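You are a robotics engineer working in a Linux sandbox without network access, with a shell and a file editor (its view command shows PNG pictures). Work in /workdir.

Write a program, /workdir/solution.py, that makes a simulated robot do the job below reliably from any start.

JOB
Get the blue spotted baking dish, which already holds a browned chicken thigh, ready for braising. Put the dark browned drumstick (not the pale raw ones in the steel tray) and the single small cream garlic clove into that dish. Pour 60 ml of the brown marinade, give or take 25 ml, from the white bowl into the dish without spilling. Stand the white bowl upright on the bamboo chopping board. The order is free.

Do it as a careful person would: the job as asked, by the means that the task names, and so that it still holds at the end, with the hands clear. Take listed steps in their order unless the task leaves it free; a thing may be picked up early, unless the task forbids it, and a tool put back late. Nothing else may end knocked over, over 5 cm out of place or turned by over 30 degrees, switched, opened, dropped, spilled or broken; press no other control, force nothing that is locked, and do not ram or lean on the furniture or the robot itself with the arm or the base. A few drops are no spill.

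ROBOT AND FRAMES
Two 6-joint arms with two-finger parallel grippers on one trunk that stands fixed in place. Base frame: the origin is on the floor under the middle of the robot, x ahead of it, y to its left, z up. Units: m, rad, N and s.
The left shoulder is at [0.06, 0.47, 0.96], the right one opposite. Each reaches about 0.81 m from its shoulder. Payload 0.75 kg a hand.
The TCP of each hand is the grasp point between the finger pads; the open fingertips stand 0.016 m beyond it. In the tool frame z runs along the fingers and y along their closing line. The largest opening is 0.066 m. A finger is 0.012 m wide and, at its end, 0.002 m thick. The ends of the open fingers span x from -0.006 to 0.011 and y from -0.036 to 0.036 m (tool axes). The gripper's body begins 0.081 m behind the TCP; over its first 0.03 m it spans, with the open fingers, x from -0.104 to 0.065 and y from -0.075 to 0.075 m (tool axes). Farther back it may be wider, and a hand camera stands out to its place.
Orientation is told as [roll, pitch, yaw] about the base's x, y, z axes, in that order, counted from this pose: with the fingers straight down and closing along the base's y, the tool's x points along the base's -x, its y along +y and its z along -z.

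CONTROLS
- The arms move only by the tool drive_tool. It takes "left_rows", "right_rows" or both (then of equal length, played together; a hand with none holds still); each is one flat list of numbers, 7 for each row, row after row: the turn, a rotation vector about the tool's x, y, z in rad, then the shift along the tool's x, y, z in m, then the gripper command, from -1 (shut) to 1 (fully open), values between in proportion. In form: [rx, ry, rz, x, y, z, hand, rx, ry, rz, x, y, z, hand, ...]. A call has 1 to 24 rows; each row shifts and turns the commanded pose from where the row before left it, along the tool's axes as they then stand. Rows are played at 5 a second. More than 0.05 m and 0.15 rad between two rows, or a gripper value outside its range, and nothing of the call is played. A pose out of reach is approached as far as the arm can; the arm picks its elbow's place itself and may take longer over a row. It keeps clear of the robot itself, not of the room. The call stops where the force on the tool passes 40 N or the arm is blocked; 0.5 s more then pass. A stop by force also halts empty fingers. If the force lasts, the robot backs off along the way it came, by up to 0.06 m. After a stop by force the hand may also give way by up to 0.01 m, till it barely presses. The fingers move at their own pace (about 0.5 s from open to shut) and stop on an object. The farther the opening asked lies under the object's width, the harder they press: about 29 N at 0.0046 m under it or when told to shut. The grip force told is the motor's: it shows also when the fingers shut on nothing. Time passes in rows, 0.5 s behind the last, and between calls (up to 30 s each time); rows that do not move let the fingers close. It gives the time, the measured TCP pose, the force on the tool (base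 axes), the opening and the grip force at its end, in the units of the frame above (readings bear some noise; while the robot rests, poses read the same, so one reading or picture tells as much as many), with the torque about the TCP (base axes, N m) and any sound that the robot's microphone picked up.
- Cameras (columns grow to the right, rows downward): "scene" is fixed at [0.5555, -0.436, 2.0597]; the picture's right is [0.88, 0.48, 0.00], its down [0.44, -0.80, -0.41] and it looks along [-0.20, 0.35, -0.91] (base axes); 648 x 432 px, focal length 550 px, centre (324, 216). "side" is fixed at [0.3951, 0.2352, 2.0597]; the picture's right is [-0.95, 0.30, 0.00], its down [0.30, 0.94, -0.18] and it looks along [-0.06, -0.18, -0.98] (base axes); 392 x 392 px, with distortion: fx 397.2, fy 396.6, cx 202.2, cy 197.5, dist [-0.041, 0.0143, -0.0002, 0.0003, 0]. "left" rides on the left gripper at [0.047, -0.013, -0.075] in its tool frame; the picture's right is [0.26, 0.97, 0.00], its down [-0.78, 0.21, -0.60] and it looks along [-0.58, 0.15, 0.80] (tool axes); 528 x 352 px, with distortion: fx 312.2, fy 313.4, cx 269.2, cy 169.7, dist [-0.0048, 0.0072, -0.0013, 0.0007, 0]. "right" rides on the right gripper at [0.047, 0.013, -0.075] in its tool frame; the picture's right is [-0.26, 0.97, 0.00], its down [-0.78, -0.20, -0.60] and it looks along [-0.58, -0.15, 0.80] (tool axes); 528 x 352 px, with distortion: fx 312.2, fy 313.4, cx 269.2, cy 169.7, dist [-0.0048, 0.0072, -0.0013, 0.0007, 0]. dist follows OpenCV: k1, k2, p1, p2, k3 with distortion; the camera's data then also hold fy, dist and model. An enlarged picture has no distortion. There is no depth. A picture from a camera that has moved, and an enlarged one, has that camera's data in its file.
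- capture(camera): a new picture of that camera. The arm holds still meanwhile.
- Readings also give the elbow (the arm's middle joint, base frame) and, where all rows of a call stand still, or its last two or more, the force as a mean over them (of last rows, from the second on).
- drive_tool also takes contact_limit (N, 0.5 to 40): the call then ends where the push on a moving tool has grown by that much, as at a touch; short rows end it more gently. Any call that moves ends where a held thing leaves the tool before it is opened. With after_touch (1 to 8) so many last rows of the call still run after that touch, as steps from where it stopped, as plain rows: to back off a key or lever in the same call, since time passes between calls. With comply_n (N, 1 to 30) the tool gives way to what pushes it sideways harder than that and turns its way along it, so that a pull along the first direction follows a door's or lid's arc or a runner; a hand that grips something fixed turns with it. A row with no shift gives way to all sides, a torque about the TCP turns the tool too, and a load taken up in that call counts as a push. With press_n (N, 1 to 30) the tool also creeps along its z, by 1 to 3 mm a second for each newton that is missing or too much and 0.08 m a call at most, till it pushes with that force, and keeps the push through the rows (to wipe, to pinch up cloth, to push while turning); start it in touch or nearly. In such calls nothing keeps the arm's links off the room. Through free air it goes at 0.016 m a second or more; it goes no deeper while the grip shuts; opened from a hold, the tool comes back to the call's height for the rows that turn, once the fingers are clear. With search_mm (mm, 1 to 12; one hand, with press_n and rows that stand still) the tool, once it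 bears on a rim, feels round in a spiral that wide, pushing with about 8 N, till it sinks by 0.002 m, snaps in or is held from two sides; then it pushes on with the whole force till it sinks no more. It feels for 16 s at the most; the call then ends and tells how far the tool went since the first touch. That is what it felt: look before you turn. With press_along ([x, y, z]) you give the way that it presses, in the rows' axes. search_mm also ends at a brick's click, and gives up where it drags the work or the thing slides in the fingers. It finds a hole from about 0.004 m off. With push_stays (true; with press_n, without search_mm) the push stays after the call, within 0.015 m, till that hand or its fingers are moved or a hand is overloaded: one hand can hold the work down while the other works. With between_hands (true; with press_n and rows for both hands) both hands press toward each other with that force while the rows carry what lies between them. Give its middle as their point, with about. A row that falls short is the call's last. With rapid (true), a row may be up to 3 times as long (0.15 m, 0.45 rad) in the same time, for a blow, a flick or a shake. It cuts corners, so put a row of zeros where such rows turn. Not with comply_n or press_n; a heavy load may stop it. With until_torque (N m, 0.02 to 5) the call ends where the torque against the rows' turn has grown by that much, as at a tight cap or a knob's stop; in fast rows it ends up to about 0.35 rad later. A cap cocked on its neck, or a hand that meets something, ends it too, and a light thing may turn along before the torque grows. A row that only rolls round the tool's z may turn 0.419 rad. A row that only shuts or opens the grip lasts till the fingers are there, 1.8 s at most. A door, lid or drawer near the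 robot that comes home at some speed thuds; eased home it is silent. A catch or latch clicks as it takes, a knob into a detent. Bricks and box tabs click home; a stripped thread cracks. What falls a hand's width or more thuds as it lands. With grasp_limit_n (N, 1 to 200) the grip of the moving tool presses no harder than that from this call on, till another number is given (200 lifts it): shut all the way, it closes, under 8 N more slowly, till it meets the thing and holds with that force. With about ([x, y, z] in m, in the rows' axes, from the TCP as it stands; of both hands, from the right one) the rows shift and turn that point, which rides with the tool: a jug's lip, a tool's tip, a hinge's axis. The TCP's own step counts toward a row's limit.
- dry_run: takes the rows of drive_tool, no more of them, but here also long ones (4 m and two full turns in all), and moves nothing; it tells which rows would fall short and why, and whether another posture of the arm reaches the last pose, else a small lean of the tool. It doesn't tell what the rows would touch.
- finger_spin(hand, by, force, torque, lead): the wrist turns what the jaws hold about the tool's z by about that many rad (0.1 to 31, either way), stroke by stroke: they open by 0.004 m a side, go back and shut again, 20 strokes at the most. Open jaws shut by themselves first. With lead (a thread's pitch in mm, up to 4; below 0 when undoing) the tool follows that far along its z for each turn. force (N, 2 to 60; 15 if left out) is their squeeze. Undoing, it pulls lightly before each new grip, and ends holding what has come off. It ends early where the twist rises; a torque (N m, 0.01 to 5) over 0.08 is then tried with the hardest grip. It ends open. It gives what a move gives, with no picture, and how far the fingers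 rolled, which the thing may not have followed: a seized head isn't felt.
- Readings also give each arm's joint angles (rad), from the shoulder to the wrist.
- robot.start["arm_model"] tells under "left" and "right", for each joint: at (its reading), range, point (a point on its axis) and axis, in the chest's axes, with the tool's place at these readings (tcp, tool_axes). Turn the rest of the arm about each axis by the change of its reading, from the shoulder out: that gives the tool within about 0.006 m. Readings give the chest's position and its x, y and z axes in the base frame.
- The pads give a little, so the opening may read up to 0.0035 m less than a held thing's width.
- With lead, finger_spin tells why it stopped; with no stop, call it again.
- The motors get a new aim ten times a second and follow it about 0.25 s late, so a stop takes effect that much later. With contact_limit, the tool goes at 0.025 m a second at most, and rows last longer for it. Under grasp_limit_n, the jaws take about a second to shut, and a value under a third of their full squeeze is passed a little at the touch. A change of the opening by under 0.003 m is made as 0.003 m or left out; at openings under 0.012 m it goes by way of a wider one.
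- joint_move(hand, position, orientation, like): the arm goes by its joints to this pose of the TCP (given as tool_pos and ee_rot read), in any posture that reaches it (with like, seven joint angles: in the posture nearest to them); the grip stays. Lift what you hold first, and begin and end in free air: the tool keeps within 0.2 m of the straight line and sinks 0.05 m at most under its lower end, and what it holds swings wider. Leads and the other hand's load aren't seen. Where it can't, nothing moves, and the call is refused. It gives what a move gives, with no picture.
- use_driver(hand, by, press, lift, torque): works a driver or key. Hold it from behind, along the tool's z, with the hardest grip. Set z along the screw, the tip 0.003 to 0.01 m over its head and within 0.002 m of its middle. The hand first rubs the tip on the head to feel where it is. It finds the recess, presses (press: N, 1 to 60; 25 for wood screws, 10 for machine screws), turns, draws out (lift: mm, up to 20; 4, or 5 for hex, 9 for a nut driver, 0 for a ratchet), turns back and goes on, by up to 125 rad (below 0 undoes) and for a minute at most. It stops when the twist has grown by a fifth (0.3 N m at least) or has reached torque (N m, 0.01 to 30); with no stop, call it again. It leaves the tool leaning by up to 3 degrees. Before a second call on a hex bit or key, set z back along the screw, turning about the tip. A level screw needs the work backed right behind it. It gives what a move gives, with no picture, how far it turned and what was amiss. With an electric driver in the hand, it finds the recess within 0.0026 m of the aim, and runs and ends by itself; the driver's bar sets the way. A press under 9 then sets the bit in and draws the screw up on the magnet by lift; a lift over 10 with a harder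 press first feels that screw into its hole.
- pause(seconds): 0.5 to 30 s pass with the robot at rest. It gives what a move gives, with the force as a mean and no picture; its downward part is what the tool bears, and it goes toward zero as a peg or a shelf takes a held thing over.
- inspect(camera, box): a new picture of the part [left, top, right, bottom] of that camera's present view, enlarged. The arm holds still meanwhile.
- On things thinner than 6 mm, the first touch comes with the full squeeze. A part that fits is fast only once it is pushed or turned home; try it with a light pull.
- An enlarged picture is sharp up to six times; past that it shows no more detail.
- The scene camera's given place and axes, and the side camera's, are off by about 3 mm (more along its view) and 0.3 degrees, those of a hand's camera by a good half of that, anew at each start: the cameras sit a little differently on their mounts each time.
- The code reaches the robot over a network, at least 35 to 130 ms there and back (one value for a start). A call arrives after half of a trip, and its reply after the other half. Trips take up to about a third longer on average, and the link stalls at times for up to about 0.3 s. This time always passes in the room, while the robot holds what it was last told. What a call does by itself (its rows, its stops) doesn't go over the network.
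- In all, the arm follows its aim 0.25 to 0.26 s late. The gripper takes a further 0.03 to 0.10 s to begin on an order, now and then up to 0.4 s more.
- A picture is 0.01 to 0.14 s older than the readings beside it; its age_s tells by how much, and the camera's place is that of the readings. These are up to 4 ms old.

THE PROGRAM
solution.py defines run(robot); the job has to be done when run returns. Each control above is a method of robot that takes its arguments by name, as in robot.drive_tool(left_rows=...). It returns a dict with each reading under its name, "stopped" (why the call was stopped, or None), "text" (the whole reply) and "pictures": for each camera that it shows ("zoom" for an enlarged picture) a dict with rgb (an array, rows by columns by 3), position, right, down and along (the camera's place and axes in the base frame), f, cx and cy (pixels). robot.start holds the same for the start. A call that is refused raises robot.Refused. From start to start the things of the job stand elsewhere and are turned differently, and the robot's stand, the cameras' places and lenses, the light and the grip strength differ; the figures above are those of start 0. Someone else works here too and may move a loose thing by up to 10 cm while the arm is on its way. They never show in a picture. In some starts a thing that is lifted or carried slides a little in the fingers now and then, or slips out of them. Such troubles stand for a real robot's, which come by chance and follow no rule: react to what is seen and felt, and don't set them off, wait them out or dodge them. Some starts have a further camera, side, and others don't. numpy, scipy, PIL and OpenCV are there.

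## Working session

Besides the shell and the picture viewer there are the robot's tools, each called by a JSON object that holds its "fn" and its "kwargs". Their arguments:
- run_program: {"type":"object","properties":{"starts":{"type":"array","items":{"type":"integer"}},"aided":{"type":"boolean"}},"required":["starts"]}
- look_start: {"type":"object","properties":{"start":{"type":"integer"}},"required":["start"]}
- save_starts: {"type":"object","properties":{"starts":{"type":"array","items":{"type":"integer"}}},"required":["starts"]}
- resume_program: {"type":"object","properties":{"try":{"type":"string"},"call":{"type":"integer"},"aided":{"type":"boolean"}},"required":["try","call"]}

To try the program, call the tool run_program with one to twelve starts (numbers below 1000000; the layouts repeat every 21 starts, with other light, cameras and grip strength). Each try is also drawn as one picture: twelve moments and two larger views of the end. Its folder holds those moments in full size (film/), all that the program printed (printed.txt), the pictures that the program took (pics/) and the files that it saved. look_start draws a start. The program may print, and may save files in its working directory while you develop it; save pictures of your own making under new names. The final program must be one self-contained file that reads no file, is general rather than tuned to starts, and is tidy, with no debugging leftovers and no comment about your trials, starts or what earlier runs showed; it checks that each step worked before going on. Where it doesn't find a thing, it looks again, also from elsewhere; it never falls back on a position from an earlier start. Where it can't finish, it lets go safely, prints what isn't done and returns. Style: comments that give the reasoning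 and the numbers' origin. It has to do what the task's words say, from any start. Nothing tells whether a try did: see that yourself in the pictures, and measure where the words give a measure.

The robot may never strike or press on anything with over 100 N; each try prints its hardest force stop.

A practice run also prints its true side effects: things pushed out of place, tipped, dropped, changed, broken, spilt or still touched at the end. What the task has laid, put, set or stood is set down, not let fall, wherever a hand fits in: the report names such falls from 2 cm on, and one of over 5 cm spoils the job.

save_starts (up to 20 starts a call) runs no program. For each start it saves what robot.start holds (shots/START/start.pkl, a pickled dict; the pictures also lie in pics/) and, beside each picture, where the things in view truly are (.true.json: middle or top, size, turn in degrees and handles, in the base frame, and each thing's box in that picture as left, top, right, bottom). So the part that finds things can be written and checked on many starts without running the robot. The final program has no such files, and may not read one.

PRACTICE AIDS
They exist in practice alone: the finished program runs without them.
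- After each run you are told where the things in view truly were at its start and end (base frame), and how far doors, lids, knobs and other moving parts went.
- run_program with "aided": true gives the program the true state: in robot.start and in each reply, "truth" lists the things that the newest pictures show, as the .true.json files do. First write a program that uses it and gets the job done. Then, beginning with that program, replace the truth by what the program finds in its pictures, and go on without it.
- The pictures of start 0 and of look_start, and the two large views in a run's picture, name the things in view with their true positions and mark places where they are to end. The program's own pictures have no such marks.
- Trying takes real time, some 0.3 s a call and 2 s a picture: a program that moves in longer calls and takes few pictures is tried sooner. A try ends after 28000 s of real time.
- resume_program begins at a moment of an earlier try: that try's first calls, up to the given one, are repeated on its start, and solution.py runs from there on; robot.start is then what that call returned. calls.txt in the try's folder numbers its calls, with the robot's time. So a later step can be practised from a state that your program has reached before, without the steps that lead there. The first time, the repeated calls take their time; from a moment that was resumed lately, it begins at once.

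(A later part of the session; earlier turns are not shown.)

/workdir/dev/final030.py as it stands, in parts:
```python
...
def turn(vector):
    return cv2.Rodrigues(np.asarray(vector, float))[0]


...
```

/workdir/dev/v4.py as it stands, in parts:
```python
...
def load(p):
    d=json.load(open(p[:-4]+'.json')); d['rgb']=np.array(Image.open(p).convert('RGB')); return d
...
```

View /workdir/dev/v.png

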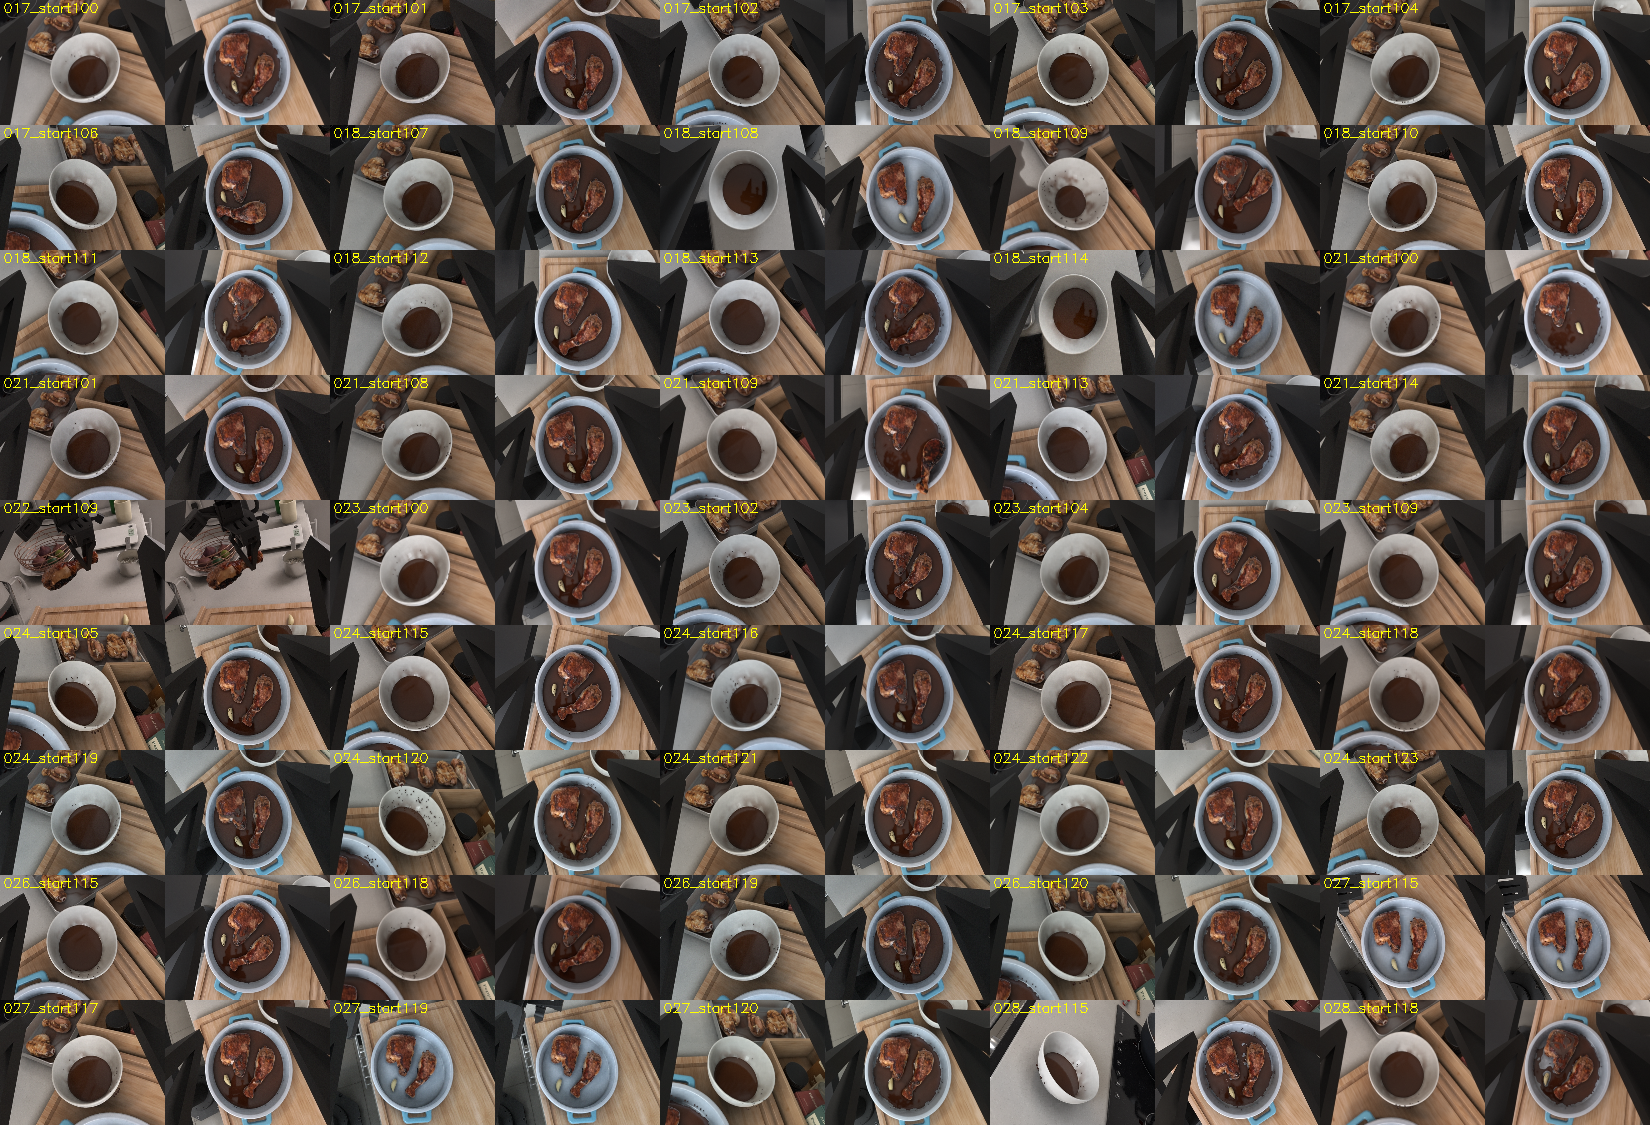

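```bash
cd /workdir/dev; python3 - <<'E'
import pickle,numpy as np
np.set_printoptions(precision=2,suppress=True,linewidth=200)
rows=pickle.load(open('/tmp/j.pkl','rb'))
for r in rows:
    if r[5]>0.15: print(r[0],r[1],r[2],'%.2f %.1f s diff %.2f'%r[3:6],r[6],r[7])
st,rec=pickle.load(open('/workdir/runs/024_start120/rec.pkl','rb'))
for i,(n,k,r) in list(enumerate(rec))[-32:]:
    if isinstance(r,str): print(i+1,n,'REF'); continue
    print(i+1,n,k.get('hand',k.get('camera','')),r['time'],np.array(r['left_tool_pos']),np.array(r['left_contact_force']),r['left_width'],'|',np.array(r['right_tool_pos']),np.array(r['right_joint angles']),np.array(r['right_contact_force']), r['stopped'])
E
grep -n 'SOUND\|STOP' ../runs/02[1-9]*/log.txt | head -20
```

```text
022_start109 18 right 0.34 1.8 s diff 4.52 [0.53 0.21 0.   1.07 0.71 1.32 2.  ] [0.2  0.34 0.   1.11 0.59 1.07 2.17]
../runs/021_start100/log.txt:11:   STOPPED 30 stopped in row 6 (right hand): the held thing left the tool; the commanded pose is now the measured one [-3.8, 2.5, -3.8] [-3.8, -1.2, -2.6]
../runs/021_start109/log.txt:13:   STOPPED 32 stopped in row 4 (right hand): the held thing left the tool; the commanded pose is now the measured one [0.3, -1.8, 0.0] [-4.4, -3.4, -3.0]Traceback (most recent call last):
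  File "<stdin>", line 9, in <module>
KeyError: 'time'
```

```bash
cd /workdir/dev; python3 - <<'E'
import pickle,numpy as np,cv2
np.set_printoptions(precision=3,suppress=True,linewidth=220)
st,rec=pickle.load(open('/workdir/runs/024_start120/rec.pkl','rb'))
t=[]
for i,(n,k,r) in list(enumerate(rec))[-34:]:
    if isinstance(r,str): print(i+1,n,'REF'); continue
    if 'time' not in r:
        p=r['pictures']; a=cv2.resize(np.array(list(p.values())[0]['rgb'])[...,::-1],(400,290)); cv2.putText(a,str(i+1),(3,16),0,0.6,(0,255,255),2); t.append(a); print(i+1,n); continue
    print(i+1,n,k.get('hand',k.get('camera','')),r['time'],np.array(r['left_tool_pos']),np.array(r['left_contact_force']),r['left_width'],'|',np.array(r['right_tool_pos']),np.array(r['right_joint angles']).round(1),np.array(r['right_contact_force']), r['stopped'])
t=t[-12:]
cv2.imwrite('v.png',np.vstack([np.hstack(t[i:i+4]) for i in range(0,12,4)]))
E
```

```text
132 inspect
133 pause  147.5 [0.471 0.076 1.081] [-7.6 13.8 -6.6] 0.0104 | [ 0.379 -0.146  1.26 ] [0.4 0.1 0.  1.3 1.3 1.5 1.1] [6.1 3.  0.7] None
134 inspect
135 drive_tool  148.7 [0.471 0.076 1.06 ] [ 13.5 -20.4  -2.5] 0.0104 | [ 0.379 -0.146  1.261] [0.4 0.1 0.  1.3 1.3 1.5 1.1] [5.2 2.2 0.8] None
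136 drive_tool  151.0 [0.468 0.07  1.038] [ 13.7 -18.3  -2.6] 0.0104 | [ 0.379 -0.146  1.261] [0.4 0.1 0.  1.3 1.3 1.5 1.1] [4.9 1.8 2.2] None
137 pause  153.6 [0.468 0.07  1.038] [ 11.5 -15.4  -3.1] 0.0104 | [ 0.379 -0.146  1.261] [0.4 0.1 0.  1.3 1.3 1.5 1.1] [4.1 1.6 0.6] None
138 inspect
139 inspect
140 drive_tool  157.2 [0.593 0.177 1.044] [-17.3  14.2  -9.1] 0.0104 | [ 0.379 -0.146  1.261] [0.4 0.1 0.  1.3 1.3 1.5 1.1] [4.4 2.3 1.1] None
141 joint_move right 158.9 [0.593 0.177 1.044] [-15.3  13.   -7.8] 0.0104 | [ 0.477 -0.011  1.256] [0.7 0.3 0.  1.1 1.  0.7 1.6] [-14.6 -13.   -7.9] None
142 capture
143 capture
144 inspect
145 drive_tool  162.0 [0.591 0.178 1.007] [2.2 0.3 3.7] 0.0104 | [ 0.477 -0.01   1.257] [0.7 0.3 0.  1.  1.  0.7 1.6] [-11.5  -9.5  -5.9] None
146 inspect
147 drive_tool  163.7 [0.591 0.176 0.971] [ 1.1 -1.6  2.9] 0.0104 | [ 0.477 -0.01   1.257] [0.7 0.3 0.  1.  1.  0.7 1.6] [-10.2  -8.9  -4.6] None
148 inspect
149 drive_tool  164.7 [0.593 0.178 0.969] [ 0.4 -1.7  3.7] 0.0104 | [ 0.477 -0.01   1.257] [0.7 0.3 0.  1.  1.  0.7 1.6] [-10.2  -7.9  -4.6] None
150 inspect
151 drive_tool  166.7 [0.594 0.178 0.953] [-0.5  0.1  5. ] 0.0099 | [ 0.477 -0.01   1.257] [0.7 0.3 0.  1.  1.  0.7 1.6] [-8.4 -7.  -3.7] None
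152 inspect
153 drive_tool  167.9 [0.594 0.178 0.953] [-3.8  1.1  5.4] 0.0099 | [ 0.477 -0.01   1.257] [0.7 0.3 0.  1.  1.  0.7 1.6] [-7.9 -6.2 -2.8] None
154 inspect
155 drive_tool  169.3 [0.594 0.178 0.95 ] [-5.7  5.4  2.5] 0.0399 | [ 0.477 -0.01   1.257] [0.7 0.3 0.  1.  1.  0.7 1.6] [-6.9 -6.1 -2.6] None
156 drive_tool  171.9 [0.562 0.175 1.019] [12.4 -9.7 -2. ] 0.0399 | [ 0.477 -0.009  1.257] [0.7 0.3 0.  1.  1.  0.7 1.6] [-5.6 -5.3 -2.1] None
157 drive_tool  173.7 [0.563 0.174 1.119] [-7.2  7.6 -7.5] 0.0399 | [ 0.477 -0.009  1.257] [0.7 0.3 0.  1.  1.  0.7 1.6] [-5.3 -5.  -2.4] None
158 joint_move left 175.8 [0.299 0.467 1.167] [10.3 -1.   7.9] 0.0399 | [ 0.478 -0.009  1.256] [0.7 0.3 0.  1.  1.  0.7 1.6] [-6.5 -4.4 -2.3] None
159 drive_tool  177.1 [0.298 0.467 1.167] [11.5 -0.5  9.1] 0.0659 | [ 0.478 -0.009  1.256] [0.7 0.3 0.  1.  1.  0.7 1.6] [-5.8 -4.2 -1.9] None
160 joint_move right 178.1 [0.297 0.467 1.167] [10.9 -0.5  7.9] 0.0659 | [0.488 0.001 1.211] [0.7 0.4 0.  1.1 1.2 0.6 1.4] [ 2.4 -0.6  5.9] None
161 inspect
162 joint_move right 179.8 [0.297 0.467 1.167] [10.  -0.2  7.8] 0.0659 | [ 0.42  -0.02   1.193] [0.8 0.2 0.  1.1 0.4 0.9 2.3] [ 2.3  0.3 -7.4] None
163 inspect
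164 joint_move left 180.8 [0.298 0.468 1.166] [-4.9  1.9  0.7] 0.0659 | [ 0.42  -0.021  1.193] [0.8 0.2 0.  1.1 0.4 0.9 2.3] [ 3.2  2.2 -6.8] None
165 joint_move right 183.2 [0.299 0.468 1.166] [-3.8  1.3  0.2] 0.0659 | [ 0.3   -0.47   1.163] [-0.  -0.3  0.   1.6  0.   1.9 -0. ] [11.1  1.3  7.5] None
```

View /workdir/dev/v.png

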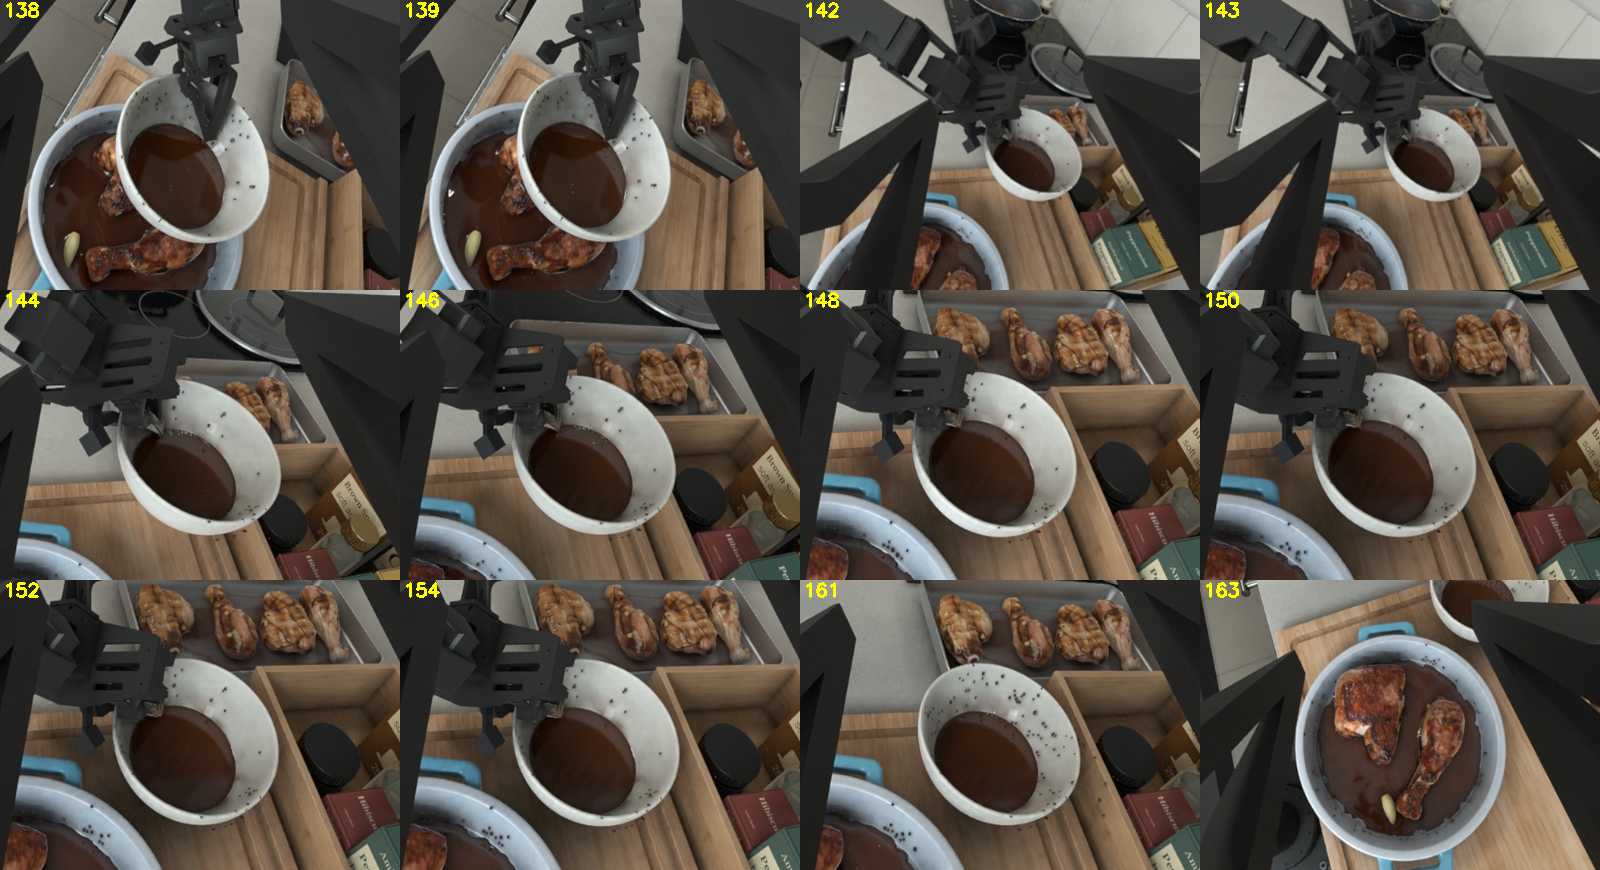

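```bash
cd /workdir/dev; grep -n ' 167.9 s\| 168.0 s\| 169.3 s' ../runs/024_start120/calls.txt; cat > parts/exp9.py <<'E'


def run(robot):
    import pickle
    st, rec = pickle.load(open('/workdir/runs/024_start120/rec.pkl', 'rb'))
    print(robot.start["left_width"], robot.start["left_tool_pos"], robot.start["right_tool_pos"])
    box = rec[153][1]
    robot.inspect(**box)
    for i in (154, 155, 156, 157):
        n, k, _ = rec[i]
        r = getattr(robot, n)(**k)
        print(n, r["left_width"], r["left_tool_pos"], r["left_contact_force"], [l for l in r["text"].split("\n") if "sound" in l or "heard" in l])
        robot.inspect(**box)
    robot.pause(seconds=4)
    robot.inspect(**box)
E
cat final030.py parts/exp9.py > ../solution.py
```

```text
152:152 167.9 s drive_tool
153:153 167.9 s inspect
154:154 169.3 s drive_tool
```

{"fn": "resume_program", "kwargs": {"try": "024_start120", "call": 153}}

```text
start 120: the program ran to its end; ended at 181 s after 11 calls; force stops 0; side effects: spilled 6 ml or g; something was spilt; picture: runs/033_start120/film.png
truly, at the start (base frame, m): browned chicken drumstick middle [0.58, -0.191, 0.94], turned -90.0 degrees; spotted baking dish middle [0.45, 0.0, 0.939], turned -105.0 degrees; garlic clove middle [0.42, -0.2, 0.924], turned -90.0 degrees; marinade bowl middle [0.414, 0.412, 0.934], turned 76.0 degrees; chopping board top [0.51, -0.03, 0.918], turned -90.0 degrees; kitchen scale tare button middle [0.384, -0.695, 0.919], slid to -0.0 (shut 0.0, open 0.002); browned chicken thigh middle [0.434, 0.039, 0.946], turned -90.0 degrees; mug middle [0.42, -0.83, 0.947], turned -60.0 degrees; kitchen scale middle [0.47, -0.64, 0.909], turned -90.0 degrees; rice cup middle [0.4, -0.46, 0.926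], turned -90.0 degrees; bamboo chopping board middle [0.515, -0.032, 0.914], turned -92.0 degrees; mug middle [0.43, -0.96, 0.947], turned -150.0 degrees
truly, at the end (base frame, m): browned chicken drumstick middle [0.508, -0.036, 0.947], turned -65.0 degrees; spotted baking dish middle [0.45, 0.0, 0.939], turned -105.0 degrees; garlic clove middle [0.374, -0.053, 0.931], turned 147.0 degrees; marinade bowl middle [0.622, 0.123, 0.952], turned 122.0 degrees; chopping board top [0.51, -0.03, 0.918], turned -90.0 degrees; browned chicken thigh middle [0.459, -0.006, 0.946], turned -78.0 degrees; bamboo chopping board middle [0.515, -0.032, 0.914], turned -92.0 degrees; oven temperature dial middle [0.293, 0.552, 0.806], turned to 0.0 degrees (shut 0.0, open 260.0); peppermint tea box middle [0.751, -0.024, 0.964], turned -92.0 degrees; tin lid middle [0.762, 0.098, 0.966], turned -90.0 degrees; hibiscus tea box middle [0.755, 0.033, 0.942], turned -92.0 degrees; hob four zone key middle [0.629, 0.59, 0.906], slid to -0.0 (shut 0.0, open 0.002); black tea tin middle [0.762, 0.098, 0.937], turned -90.0 degrees; ginger tea box middle [0.815, -0.026, 0.964], turned -92.0 degrees
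truly, parts that move: kitchen scale tare button slides from 0 (shut) to 2 (open) mm: -0 at the start, -0 to -0 on the way, -0 at the end; oven temperature dial turns from 0 (shut) to 260 (open) degrees: 0 at the start, 0 to 0 on the way, 0 at the end; hob four zone key slides from 0 (shut) to 2 (open) mm: -0 at the start, -0 to -0 on the way, -0 at the end; hob three zone key slides from 0 (shut) to 2 (open) mm: -0 at the start, -0 to -0 on the way, -0 at the end; top drawer slides from 0 (shut) to 475 (open) mm: 0 at the start, 0 to 0 on the way, 0 at the end; crockery cupboard door turns from 0 (shut) to 94 (open) degrees: 0 at the start, 0 to 0 on the way, 0 at the end; second drawer slides from 0 (shut) to 475 (open) mm: 0 at the start, 0 to 0 on the way, 0 at the end
0.0099 [0.5949, 0.177, 0.9525] [0.4777, -0.0093, 1.2569]
drive_tool 0.0399 [0.5947, 0.1771, 0.9512] [0.1, 0.7, 4.9] []
drive_tool 0.0399 [0.5621, 0.1755, 1.019] [13.1, -10.2, -3.7] []
drive_tool 0.0399 [0.5629, 0.1747, 1.1193] [-8.7, 8.1, -6.9] []
joint_move 0.0399 [0.2992, 0.467, 1.1668] [11.5, -1.1, 7.4] []
```

```bash
cd /workdir/runs; ls 033_start120/pics 033_start120/film | tr '\n' ' '; python3 - <<'E'
import cv2,glob,numpy as np
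z=sorted(glob.glob('033_start120/pics/*.png'))[-7:]+sorted(glob.glob('033_start120/film/*.png'))[-1:]
t=[]
for p in z:
    a=cv2.imread(p)
    a=cv2.resize(a,(440,340)); cv2.putText(a,p.split('/')[-1],(3,16),0,0.6,(0,255,255),2); t.append(a)
cv2.imwrite('/workdir/dev/v.png',np.vstack([np.hstack(t[i:i+4]) for i in range(0,8,4)]))
E
```

```text
033_start120/film: 00_0s.png 01_10s.png 02_27s.png 03_41s.png 04_58s.png 05_71s.png 06_88s.png 07_101s.png 08_123s.png 09_137s.png 10_162s.png 11_181s.png  033_start120/pics: 179_zoom.json 179_zoom.png 180_zoom.json 180_zoom.png 182_zoom.json 182_zoom.png 185_zoom.json 185_zoom.png 187_zoom.json 187_zoom.png 189_zoom.json 189_zoom.png 191_zoom.json 191_zoom.png 
```

View /workdir/dev/v.png

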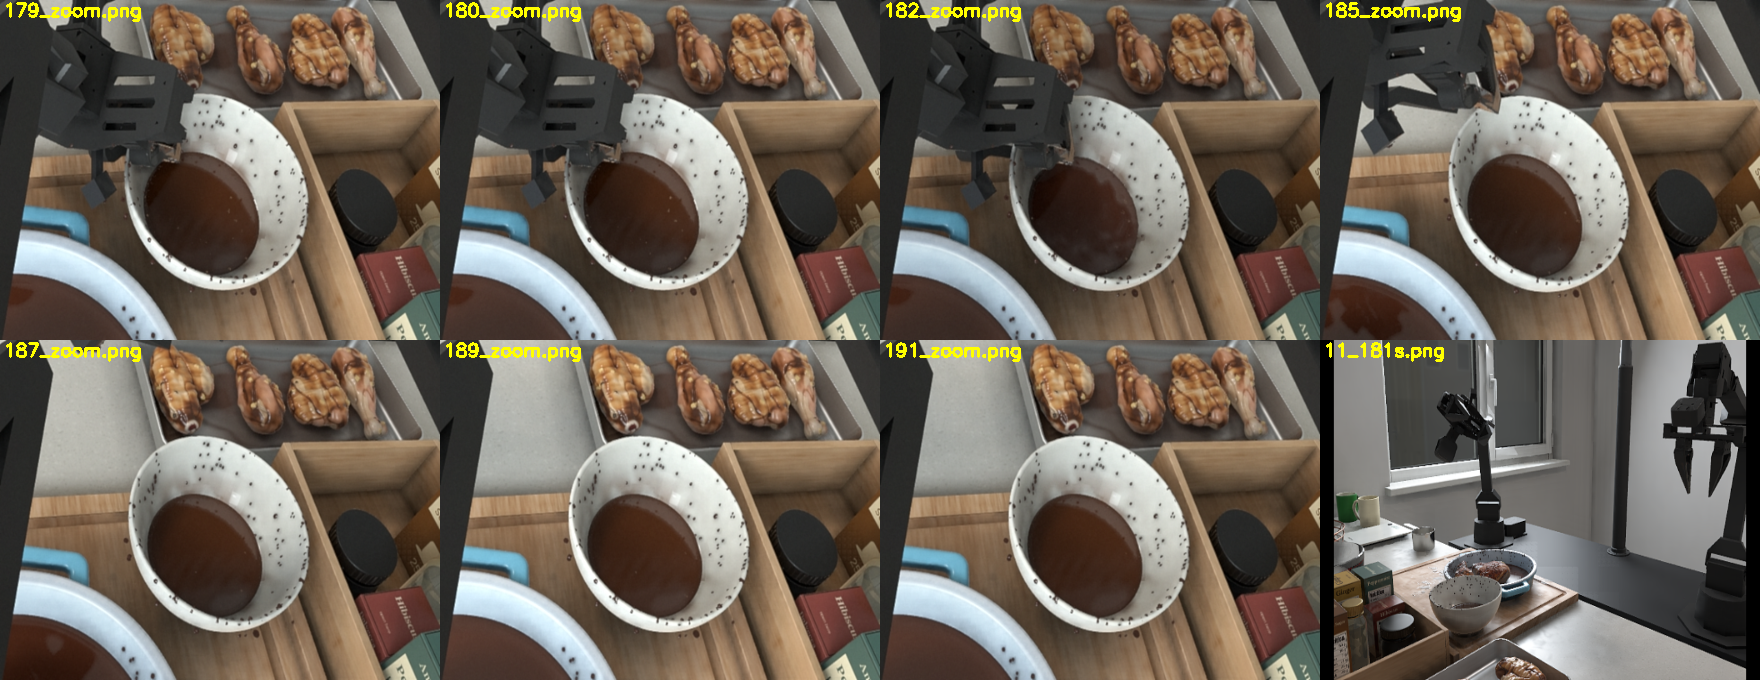

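```bash
cd /workdir/runs; python3 - <<'E'
import cv2,glob,numpy as np
z=sorted(glob.glob('033_start120/film/*.png'))[-4:]+sorted(glob.glob('024_start120/film/*.png'))[-4:]
t=[]
for p in z:
    a=cv2.imread(p); H,W=a.shape[:2]; a=a[int(H*.42):,int(W*.05):int(W*.7)]
    a=cv2.resize(a,(440,300)); cv2.putText(a,p[:4]+p.split('/')[-1],(3,16),0,0.6,(0,255,255),2); t.append(a)
print(H,W)
b=cv2.resize(cv2.imread('033_start120/film.png')[600:],(1760,550))
cv2.imwrite('/workdir/dev/v.png',np.vstack([np.hstack(t[i:i+4]) for i in range(0,8,4)]+[b]))
E
```

```text
400 640
```

View /workdir/dev/v.png

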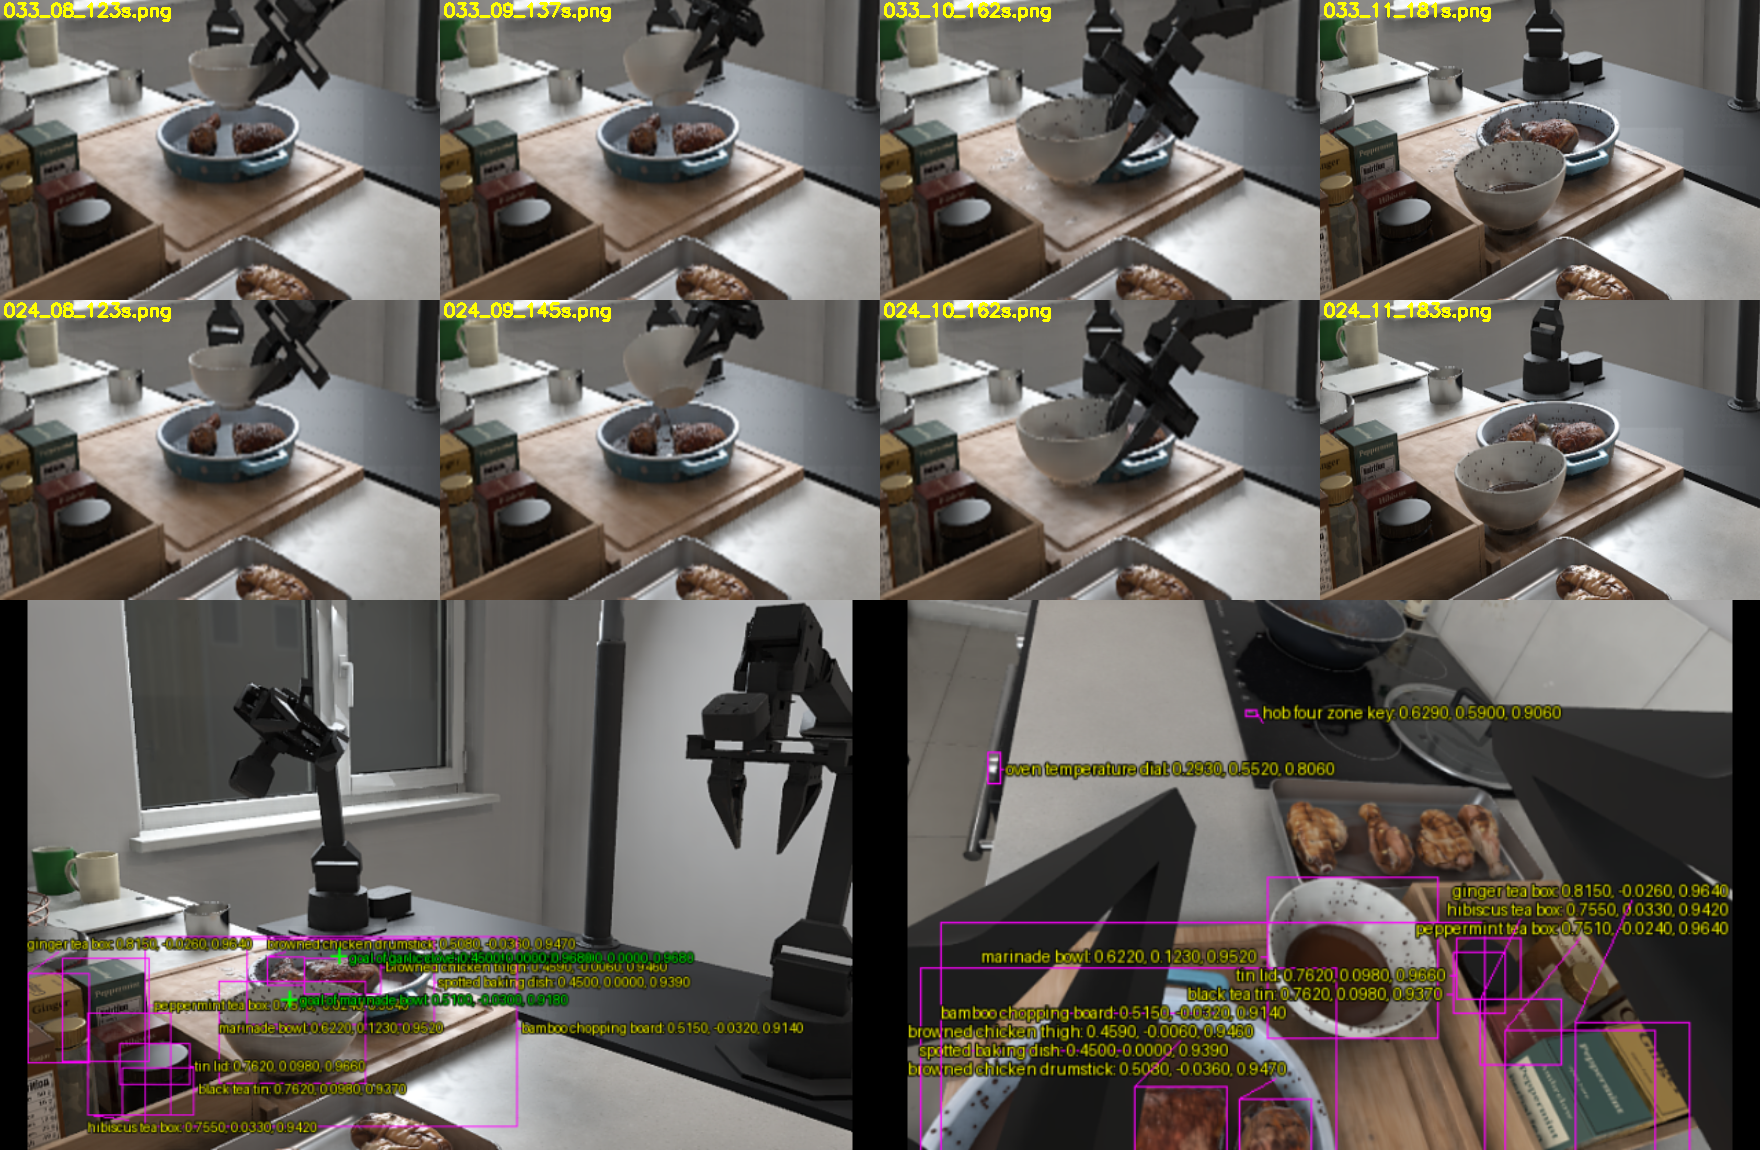

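```bash
cd /workdir/dev; sed -n 108,140p ../runs/024_start120/calls.txt | tr '\n' ';'; cat > parts/exp9.py <<'E'


def run(robot):
    import pickle
    st, rec = pickle.load(open('/workdir/runs/024_start120/rec.pkl', 'rb'))
    for i in range(124, 158):
        n, k, _ = rec[i]
        r = getattr(robot, n)(**k)
        if "time" in r:
            s = [l for l in r["text"].split("\n") if "sound" in l or "heard" in l]
            if s or r["stopped"]: print(i, n, s, r["stopped"])
            if rec[i + 1][0] not in ("inspect", "capture"):
                robot.capture(camera="right")
E
cat final030.py parts/exp9.py > ../solution.py
```

```text
108 134.1 s drive_tool;109 134.2 s inspect;110 135.2 s drive_tool;111 135.2 s inspect;112 136.2 s drive_tool;113 136.2 s inspect;114 137.2 s drive_tool;115 137.3 s inspect;116 138.3 s drive_tool;117 138.3 s inspect;118 139.3 s drive_tool;119 139.3 s inspect;120 140.5 s pause;121 140.6 s inspect;122 141.7 s pause;123 141.8 s inspect;124 142.9 s pause;125 143.0 s inspect;126 144.0 s drive_tool;127 144.0 s inspect;128 145.0 s drive_tool;129 145.1 s inspect;130 146.2 s pause;131 146.3 s inspect;132 147.5 s pause;133 147.5 s inspect;134 148.7 s drive_tool;135 151.0 s drive_tool;136 153.6 s pause;137 153.6 s inspect;138 153.7 s inspect;139 157.2 s drive_tool;140 158.9 s joint_move;
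```

{"fn": "resume_program", "kwargs": {"try": "024_start120", "call": 123}}

```text
start 120: the program ran to its end; ended at 174 s after 41 calls; force stops 0; side effects: none; picture: runs/034_start120/film.png
truly, at the start (base frame, m): browned chicken drumstick middle [0.58, -0.191, 0.94], turned -90.0 degrees; spotted baking dish middle [0.45, 0.0, 0.939], turned -105.0 degrees; garlic clove middle [0.42, -0.2, 0.924], turned -90.0 degrees; marinade bowl middle [0.414, 0.412, 0.934], turned 76.0 degrees; chopping board top [0.51, -0.03, 0.918], turned -90.0 degrees; kitchen scale tare button middle [0.384, -0.695, 0.919], slid to -0.0 (shut 0.0, open 0.002); browned chicken thigh middle [0.434, 0.039, 0.946], turned -90.0 degrees; mug middle [0.42, -0.83, 0.947], turned -60.0 degrees; kitchen scale middle [0.47, -0.64, 0.909], turned -90.0 degrees; rice cup middle [0.4, -0.46, 0.926], turned -90.0 degrees; bamboo chopping board middle [0.515, -0.032, 0.914], turned -92.0 degrees; mug middle [0.43, -0.96, 0.947], turned -150.0 degrees
truly, at the end (base frame, m): browned chicken drumstick middle [0.47, -0.029, 0.947], turned -81.0 degrees; spotted baking dish middle [0.45, 0.0, 0.939], turned -105.0 degrees; garlic clove middle [0.402, -0.027, 0.932], turned -108.0 degrees; marinade bowl middle [0.622, 0.123, 0.952], turned 122.0 degrees; chopping board top [0.51, -0.03, 0.918], turned -90.0 degrees; browned chicken thigh middle [0.432, 0.04, 0.946], turned -81.0 degrees; bamboo chopping board middle [0.515, -0.032, 0.914], turned -92.0 degrees; oven temperature dial middle [0.293, 0.552, 0.806], turned to 0.0 degrees (shut 0.0, open 260.0); peppermint tea box middle [0.751, -0.024, 0.964], turned -92.0 degrees; tin lid middle [0.762, 0.098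, 0.966], turned -90.0 degrees; hibiscus tea box middle [0.755, 0.033, 0.942], turned -92.0 degrees; hob four zone key middle [0.629, 0.59, 0.906], slid to -0.0 (shut 0.0, open 0.002); black tea tin middle [0.762, 0.098, 0.937], turned -90.0 degrees; ginger tea box middle [0.815, -0.026, 0.964], turned -92.0 degrees; hob three zone key middle [0.629, 0.63, 0.906], slid to -0.0 (shut 0.0, open 0.002)
truly, parts that move: kitchen scale tare button slides from 0 (shut) to 2 (open) mm: -0 at the start, -0 to -0 on the way, -0 at the end; oven temperature dial turns from 0 (shut) to 260 (open) degrees: 0 at the start, 0 to 0 on the way, 0 at the end; hob four zone key slides from 0 (shut) to 2 (open) mm: -0 at the start, -0 to -0 on the way, -0 at the end; hob three zone key slides from 0 (shut) to 2 (open) mm: -0 at the start, -0 to -0 on the way, -0 at the end; top drawer slides from 0 (shut) to 475 (open) mm: 0 at the start, 0 to 0 on the way, 0 at the end; crockery cupboard door turns from 0 (shut) to 94 (open) degrees: 0 at the start, 0 to 0 on the way, 0 at the end; second drawer slides from 0 (shut) to 475 (open) mm: 0 at the start, 0 to 0 on the way, 0 at the end
```

```bash
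cd /workdir/runs; python3 - <<'E'
import cv2,glob,numpy as np
z=sorted(glob.glob('034_start120/pics/*.png'))
print(len(z))
t=[]
for p in z[:20]:
    a=cv2.imread(p)
    if 'right' in p: a=a[60:300,90:410]
    a=cv2.resize(a,(320,240)); cv2.putText(a,p.split('/')[-1],(3,16),0,0.6,(0,255,255),2); t.append(a)
cv2.imwrite('/workdir/dev/v.png',np.vstack([np.hstack(t[i:i+5]) for i in range(0,20,5)]))
E
tail -42 034_start120/calls.txt | tr '\n' ';'
```

```text
23
123 141.9 s inspect;124 143.2 s pause;125 143.2 s inspect;126 144.2 s drive_tool;127 144.2 s inspect;128 145.2 s drive_tool;129 145.2 s inspect;130 146.3 s pause;131 146.4 s inspect;132 147.5 s pause;133 147.6 s inspect;134 148.7 s drive_tool;135 148.8 s capture;136 151.1 s drive_tool;137 151.2 s capture;138 153.7 s pause;139 153.8 s inspect;140 153.8 s inspect;141 156.9 s drive_tool;142 157.0 s capture;143 158.7 s joint_move;144 158.7 s capture;145 158.8 s capture;146 158.8 s inspect;147 160.3 s drive_tool;148 160.4 s inspect;149 161.9 s drive_tool;150 162.0 s inspect;151 162.9 s drive_tool;152 163.0 s inspect;153 164.7 s drive_tool;154 164.9 s inspect;155 166.0 s drive_tool;156 166.1 s inspect;157 167.4 s drive_tool;158 167.5 s capture;159 170.0 s drive_tool;160 170.1 s capture;161 172.0 s drive_tool;162 172.0 s capture;163 174.2 s joint_move;164 174.2 s capture;
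```

View /workdir/dev/v.png

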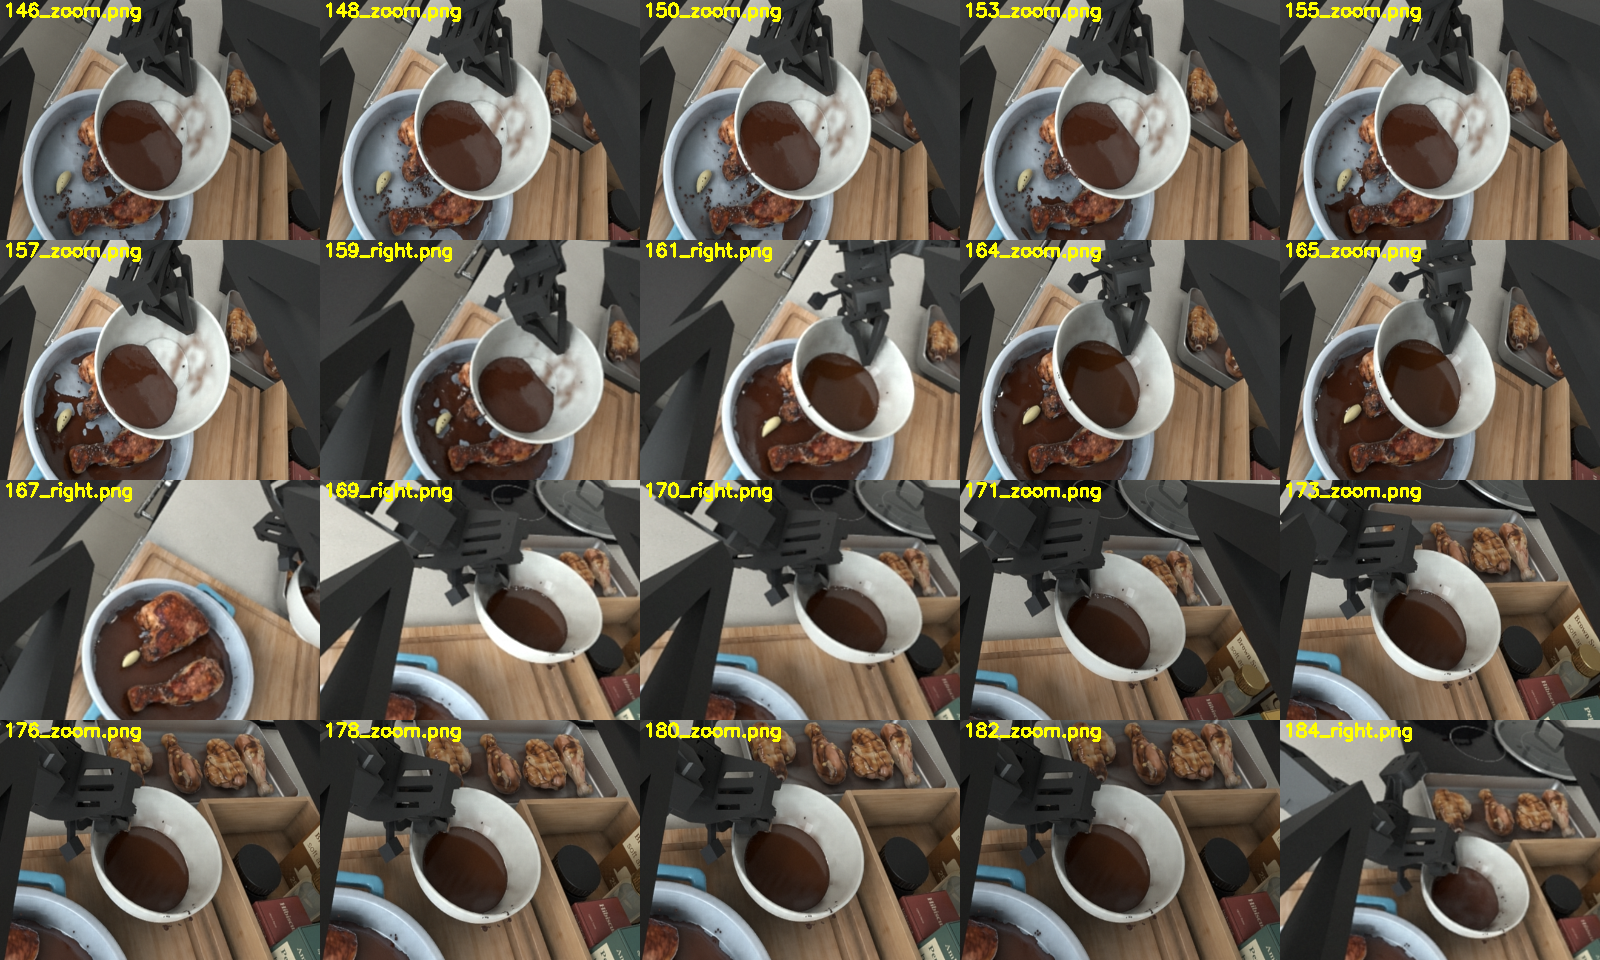

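```bash
cd /workdir/dev; head -c 700 ../shots/0/pics/*side*.true.json 2>/dev/null || ls ../shots | head; cat > parts/exp9.py <<'E'


def inverse(rows):
    out = []
    for r in np.reshape(rows, (-1, 7))[::-1]:
        R = turn(r[:3]); out += [*(-r[:3]), *(-R.T @ r[3:6]), r[6]]
    return out

class Watch:
    def __init__(s, robot): s.robot, s.last, s.out = robot, {}, []
    def __call__(s, tag):
        r = s.robot.capture(camera="right")
        T = r["truth"]
        if not s.last: open('truth.txt', 'w').write(repr(T))
        T = T if isinstance(T, list) else [x for v in T.values() for x in v]
        moved = []
        for t in T:
            name = t.get("name", "")
            if name.startswith(("browned", "garlic")):
                p = np.r_[np.array(t["middle"]) * 1e3, [v for k, v in t.items() if "turn" in k][:1]]
                if name in s.last and np.abs(p - s.last[name]).max() > 1.5: moved.append((name.split()[-1], (p - s.last[name]).round().astype(int).tolist()))
                s.last[name] = p
        s.out.append(tag + (str(moved) if moved else ""))

def run(robot):
    import pickle
    st, rec = pickle.load(open('/workdir/runs/024_start120/rec.pkl', 'rb'))
    w = Watch(robot)
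    try:
        for i in range(124, 135):
            n, k, _ = rec[i]
            if n != "inspect": getattr(robot, n)(**k); w(f"p{i}")
        for _ in range(8): robot.pause(seconds=2); w("restT")
        rows = rec[135][1]["left_rows"]
        for _ in range(6):
            robot.drive_tool(left_rows=rows); w("level"); robot.pause(seconds=1); w("r")
            robot.drive_tool(left_rows=inverse(rows)); w("tilt"); robot.pause(seconds=1); w("r")
        robot.drive_tool(left_rows=rows); w("level")
        for _ in range(8): robot.pause(seconds=2); w("restL")
    finally:
        print(len(s := w.last), " ".join(w.out))
E
cat final030.py parts/exp9.py > ../solution.py
```

```text
{"time_s": 0.0, "things": [{"name": "browned chicken drumstick", "centre": [0.58, -0.191, 0.94], "size": [0.101, 0.123, 0.044], "yaw": -90.0, "tilt": 0, "foot_top_z": [0.918, 0.962], "box": [79, 131, 116, 171]}, {"name": "spotted baking dish", "centre": [0.45, 0.0, 0.939], "size": [0.284, 0.244, 0.041], "yaw": -105.0, "tilt": 0, "foot_top_z": [0.918, 0.959], "handles": [[0.416, -0.132, 0.946], [0.484, 0.132, 0.946]], "box": [115, 149, 200, 248]}, {"name": "garlic clove", "centre": [0.42, -0.2, 0.924], "size": [0.033, 0.014, 0.013], "yaw": -90.0, "tilt": 2, "foot_top_z": [0.918, 0.931], "box": [147, 129, 153, 139]}, {"name": "marinade bowl", "centre": [0.407, 0.343, 0.934], "size": [0.15, 0.1
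```

```bash
cd /workdir/dev; sed -i 's/T = T if isinstance(T, list) else .*/T = T if isinstance(T, list) else T["things"]/; s/np.array(t\["middle"\]) \* 1e3, \[v for k, v in t.items() if "turn" in k\]\[:1\]/np.array(t["centre"]) * 1e3, t.get("yaw", 0)/' parts/exp9.py; grep -n 'truth' exp1.py exp2.py | head -5; cat final030.py parts/exp9.py > ../solution.py
```

```text
(no output)
```

{"fn": "resume_program", "kwargs": {"try": "024_start120", "call": 123, "aided": true}}

```text
start 120: the program ran to its end; ended at 241 s after 94 calls; force stops 0; side effects: marinade bowl is still touched; picture: runs/035_start120/film.png
truly, at the start (base frame, m): browned chicken drumstick middle [0.58, -0.191, 0.94], turned -90.0 degrees; spotted baking dish middle [0.45, 0.0, 0.939], turned -105.0 degrees; garlic clove middle [0.42, -0.2, 0.924], turned -90.0 degrees; marinade bowl middle [0.414, 0.412, 0.934], turned 76.0 degrees; chopping board top [0.51, -0.03, 0.918], turned -90.0 degrees; kitchen scale tare button middle [0.384, -0.695, 0.919], slid to -0.0 (shut 0.0, open 0.002); browned chicken thigh middle [0.434, 0.039, 0.946], turned -90.0 degrees; mug middle [0.42, -0.83, 0.947], turned -60.0 degrees; kitchen scale middle [0.47, -0.64, 0.909], turned -90.0 degrees; rice cup middle [0.4, -0.46, 0.926], turned -90.0 degrees; bamboo chopping board middle [0.515, -0.032, 0.914], turned -92.0 degrees; mug middle [0.43, -0.96, 0.947], turned -150.0 degrees
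truly, at the end (base frame, m): browned chicken drumstick middle [0.47, -0.029, 0.947], turned -82.0 degrees; spotted baking dish middle [0.45, 0.0, 0.939], turned -105.0 degrees; garlic clove middle [0.391, -0.036, 0.931], turned -95.0 degrees; marinade bowl middle [0.455, 0.013, 1.034], turned 85.0 degrees; chopping board top [0.51, -0.03, 0.918], turned -90.0 degrees; browned chicken thigh middle [0.434, 0.04, 0.946], turned -90.0 degrees; bamboo chopping board middle [0.515, -0.032, 0.914], turned -92.0 degrees; tin lid middle [0.762, 0.098, 0.966], turned -90.0 degrees; hibiscus tea box middle [0.755, 0.033, 0.942], turned -92.0 degrees; peppermint tea box middle [0.751, -0.024, 0.964], turned -92.0 degrees; top drawer middle [0.555, 0.227, 0.78], slid to 0.0 (shut 0.0, open 0.475); black tea tin middle [0.762, 0.098, 0.937], turned -90.0 degrees; marinated chicken thigh middle [0.659, 0.319, 0.919]; bamboo tea caddy middle [0.812, 0.063, 0.938], turned -92.0 degrees; herb jar middle [0.822, 0.054, 0.957], turned -90.0 degrees; ginger tea box middle [0.815, -0.026, 0.964], turned -92.0 degrees
truly, parts that move: kitchen scale tare button slides from 0 (shut) to 2 (open) mm: -0 at the start, -0 to -0 on the way, -0 at the end; top drawer slides from 0 (shut) to 475 (open) mm: 0 at the start, 0 to 0 on the way, 0 at the end
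3 p124 p126 p128 p130 p132 p134 restT restT restT restT restT restT restT restT level r tilt r level r tilt r level r tilt r level r tilt r level r tilt r level r tilt r level restL restL restL restL restL restL restL restL
```

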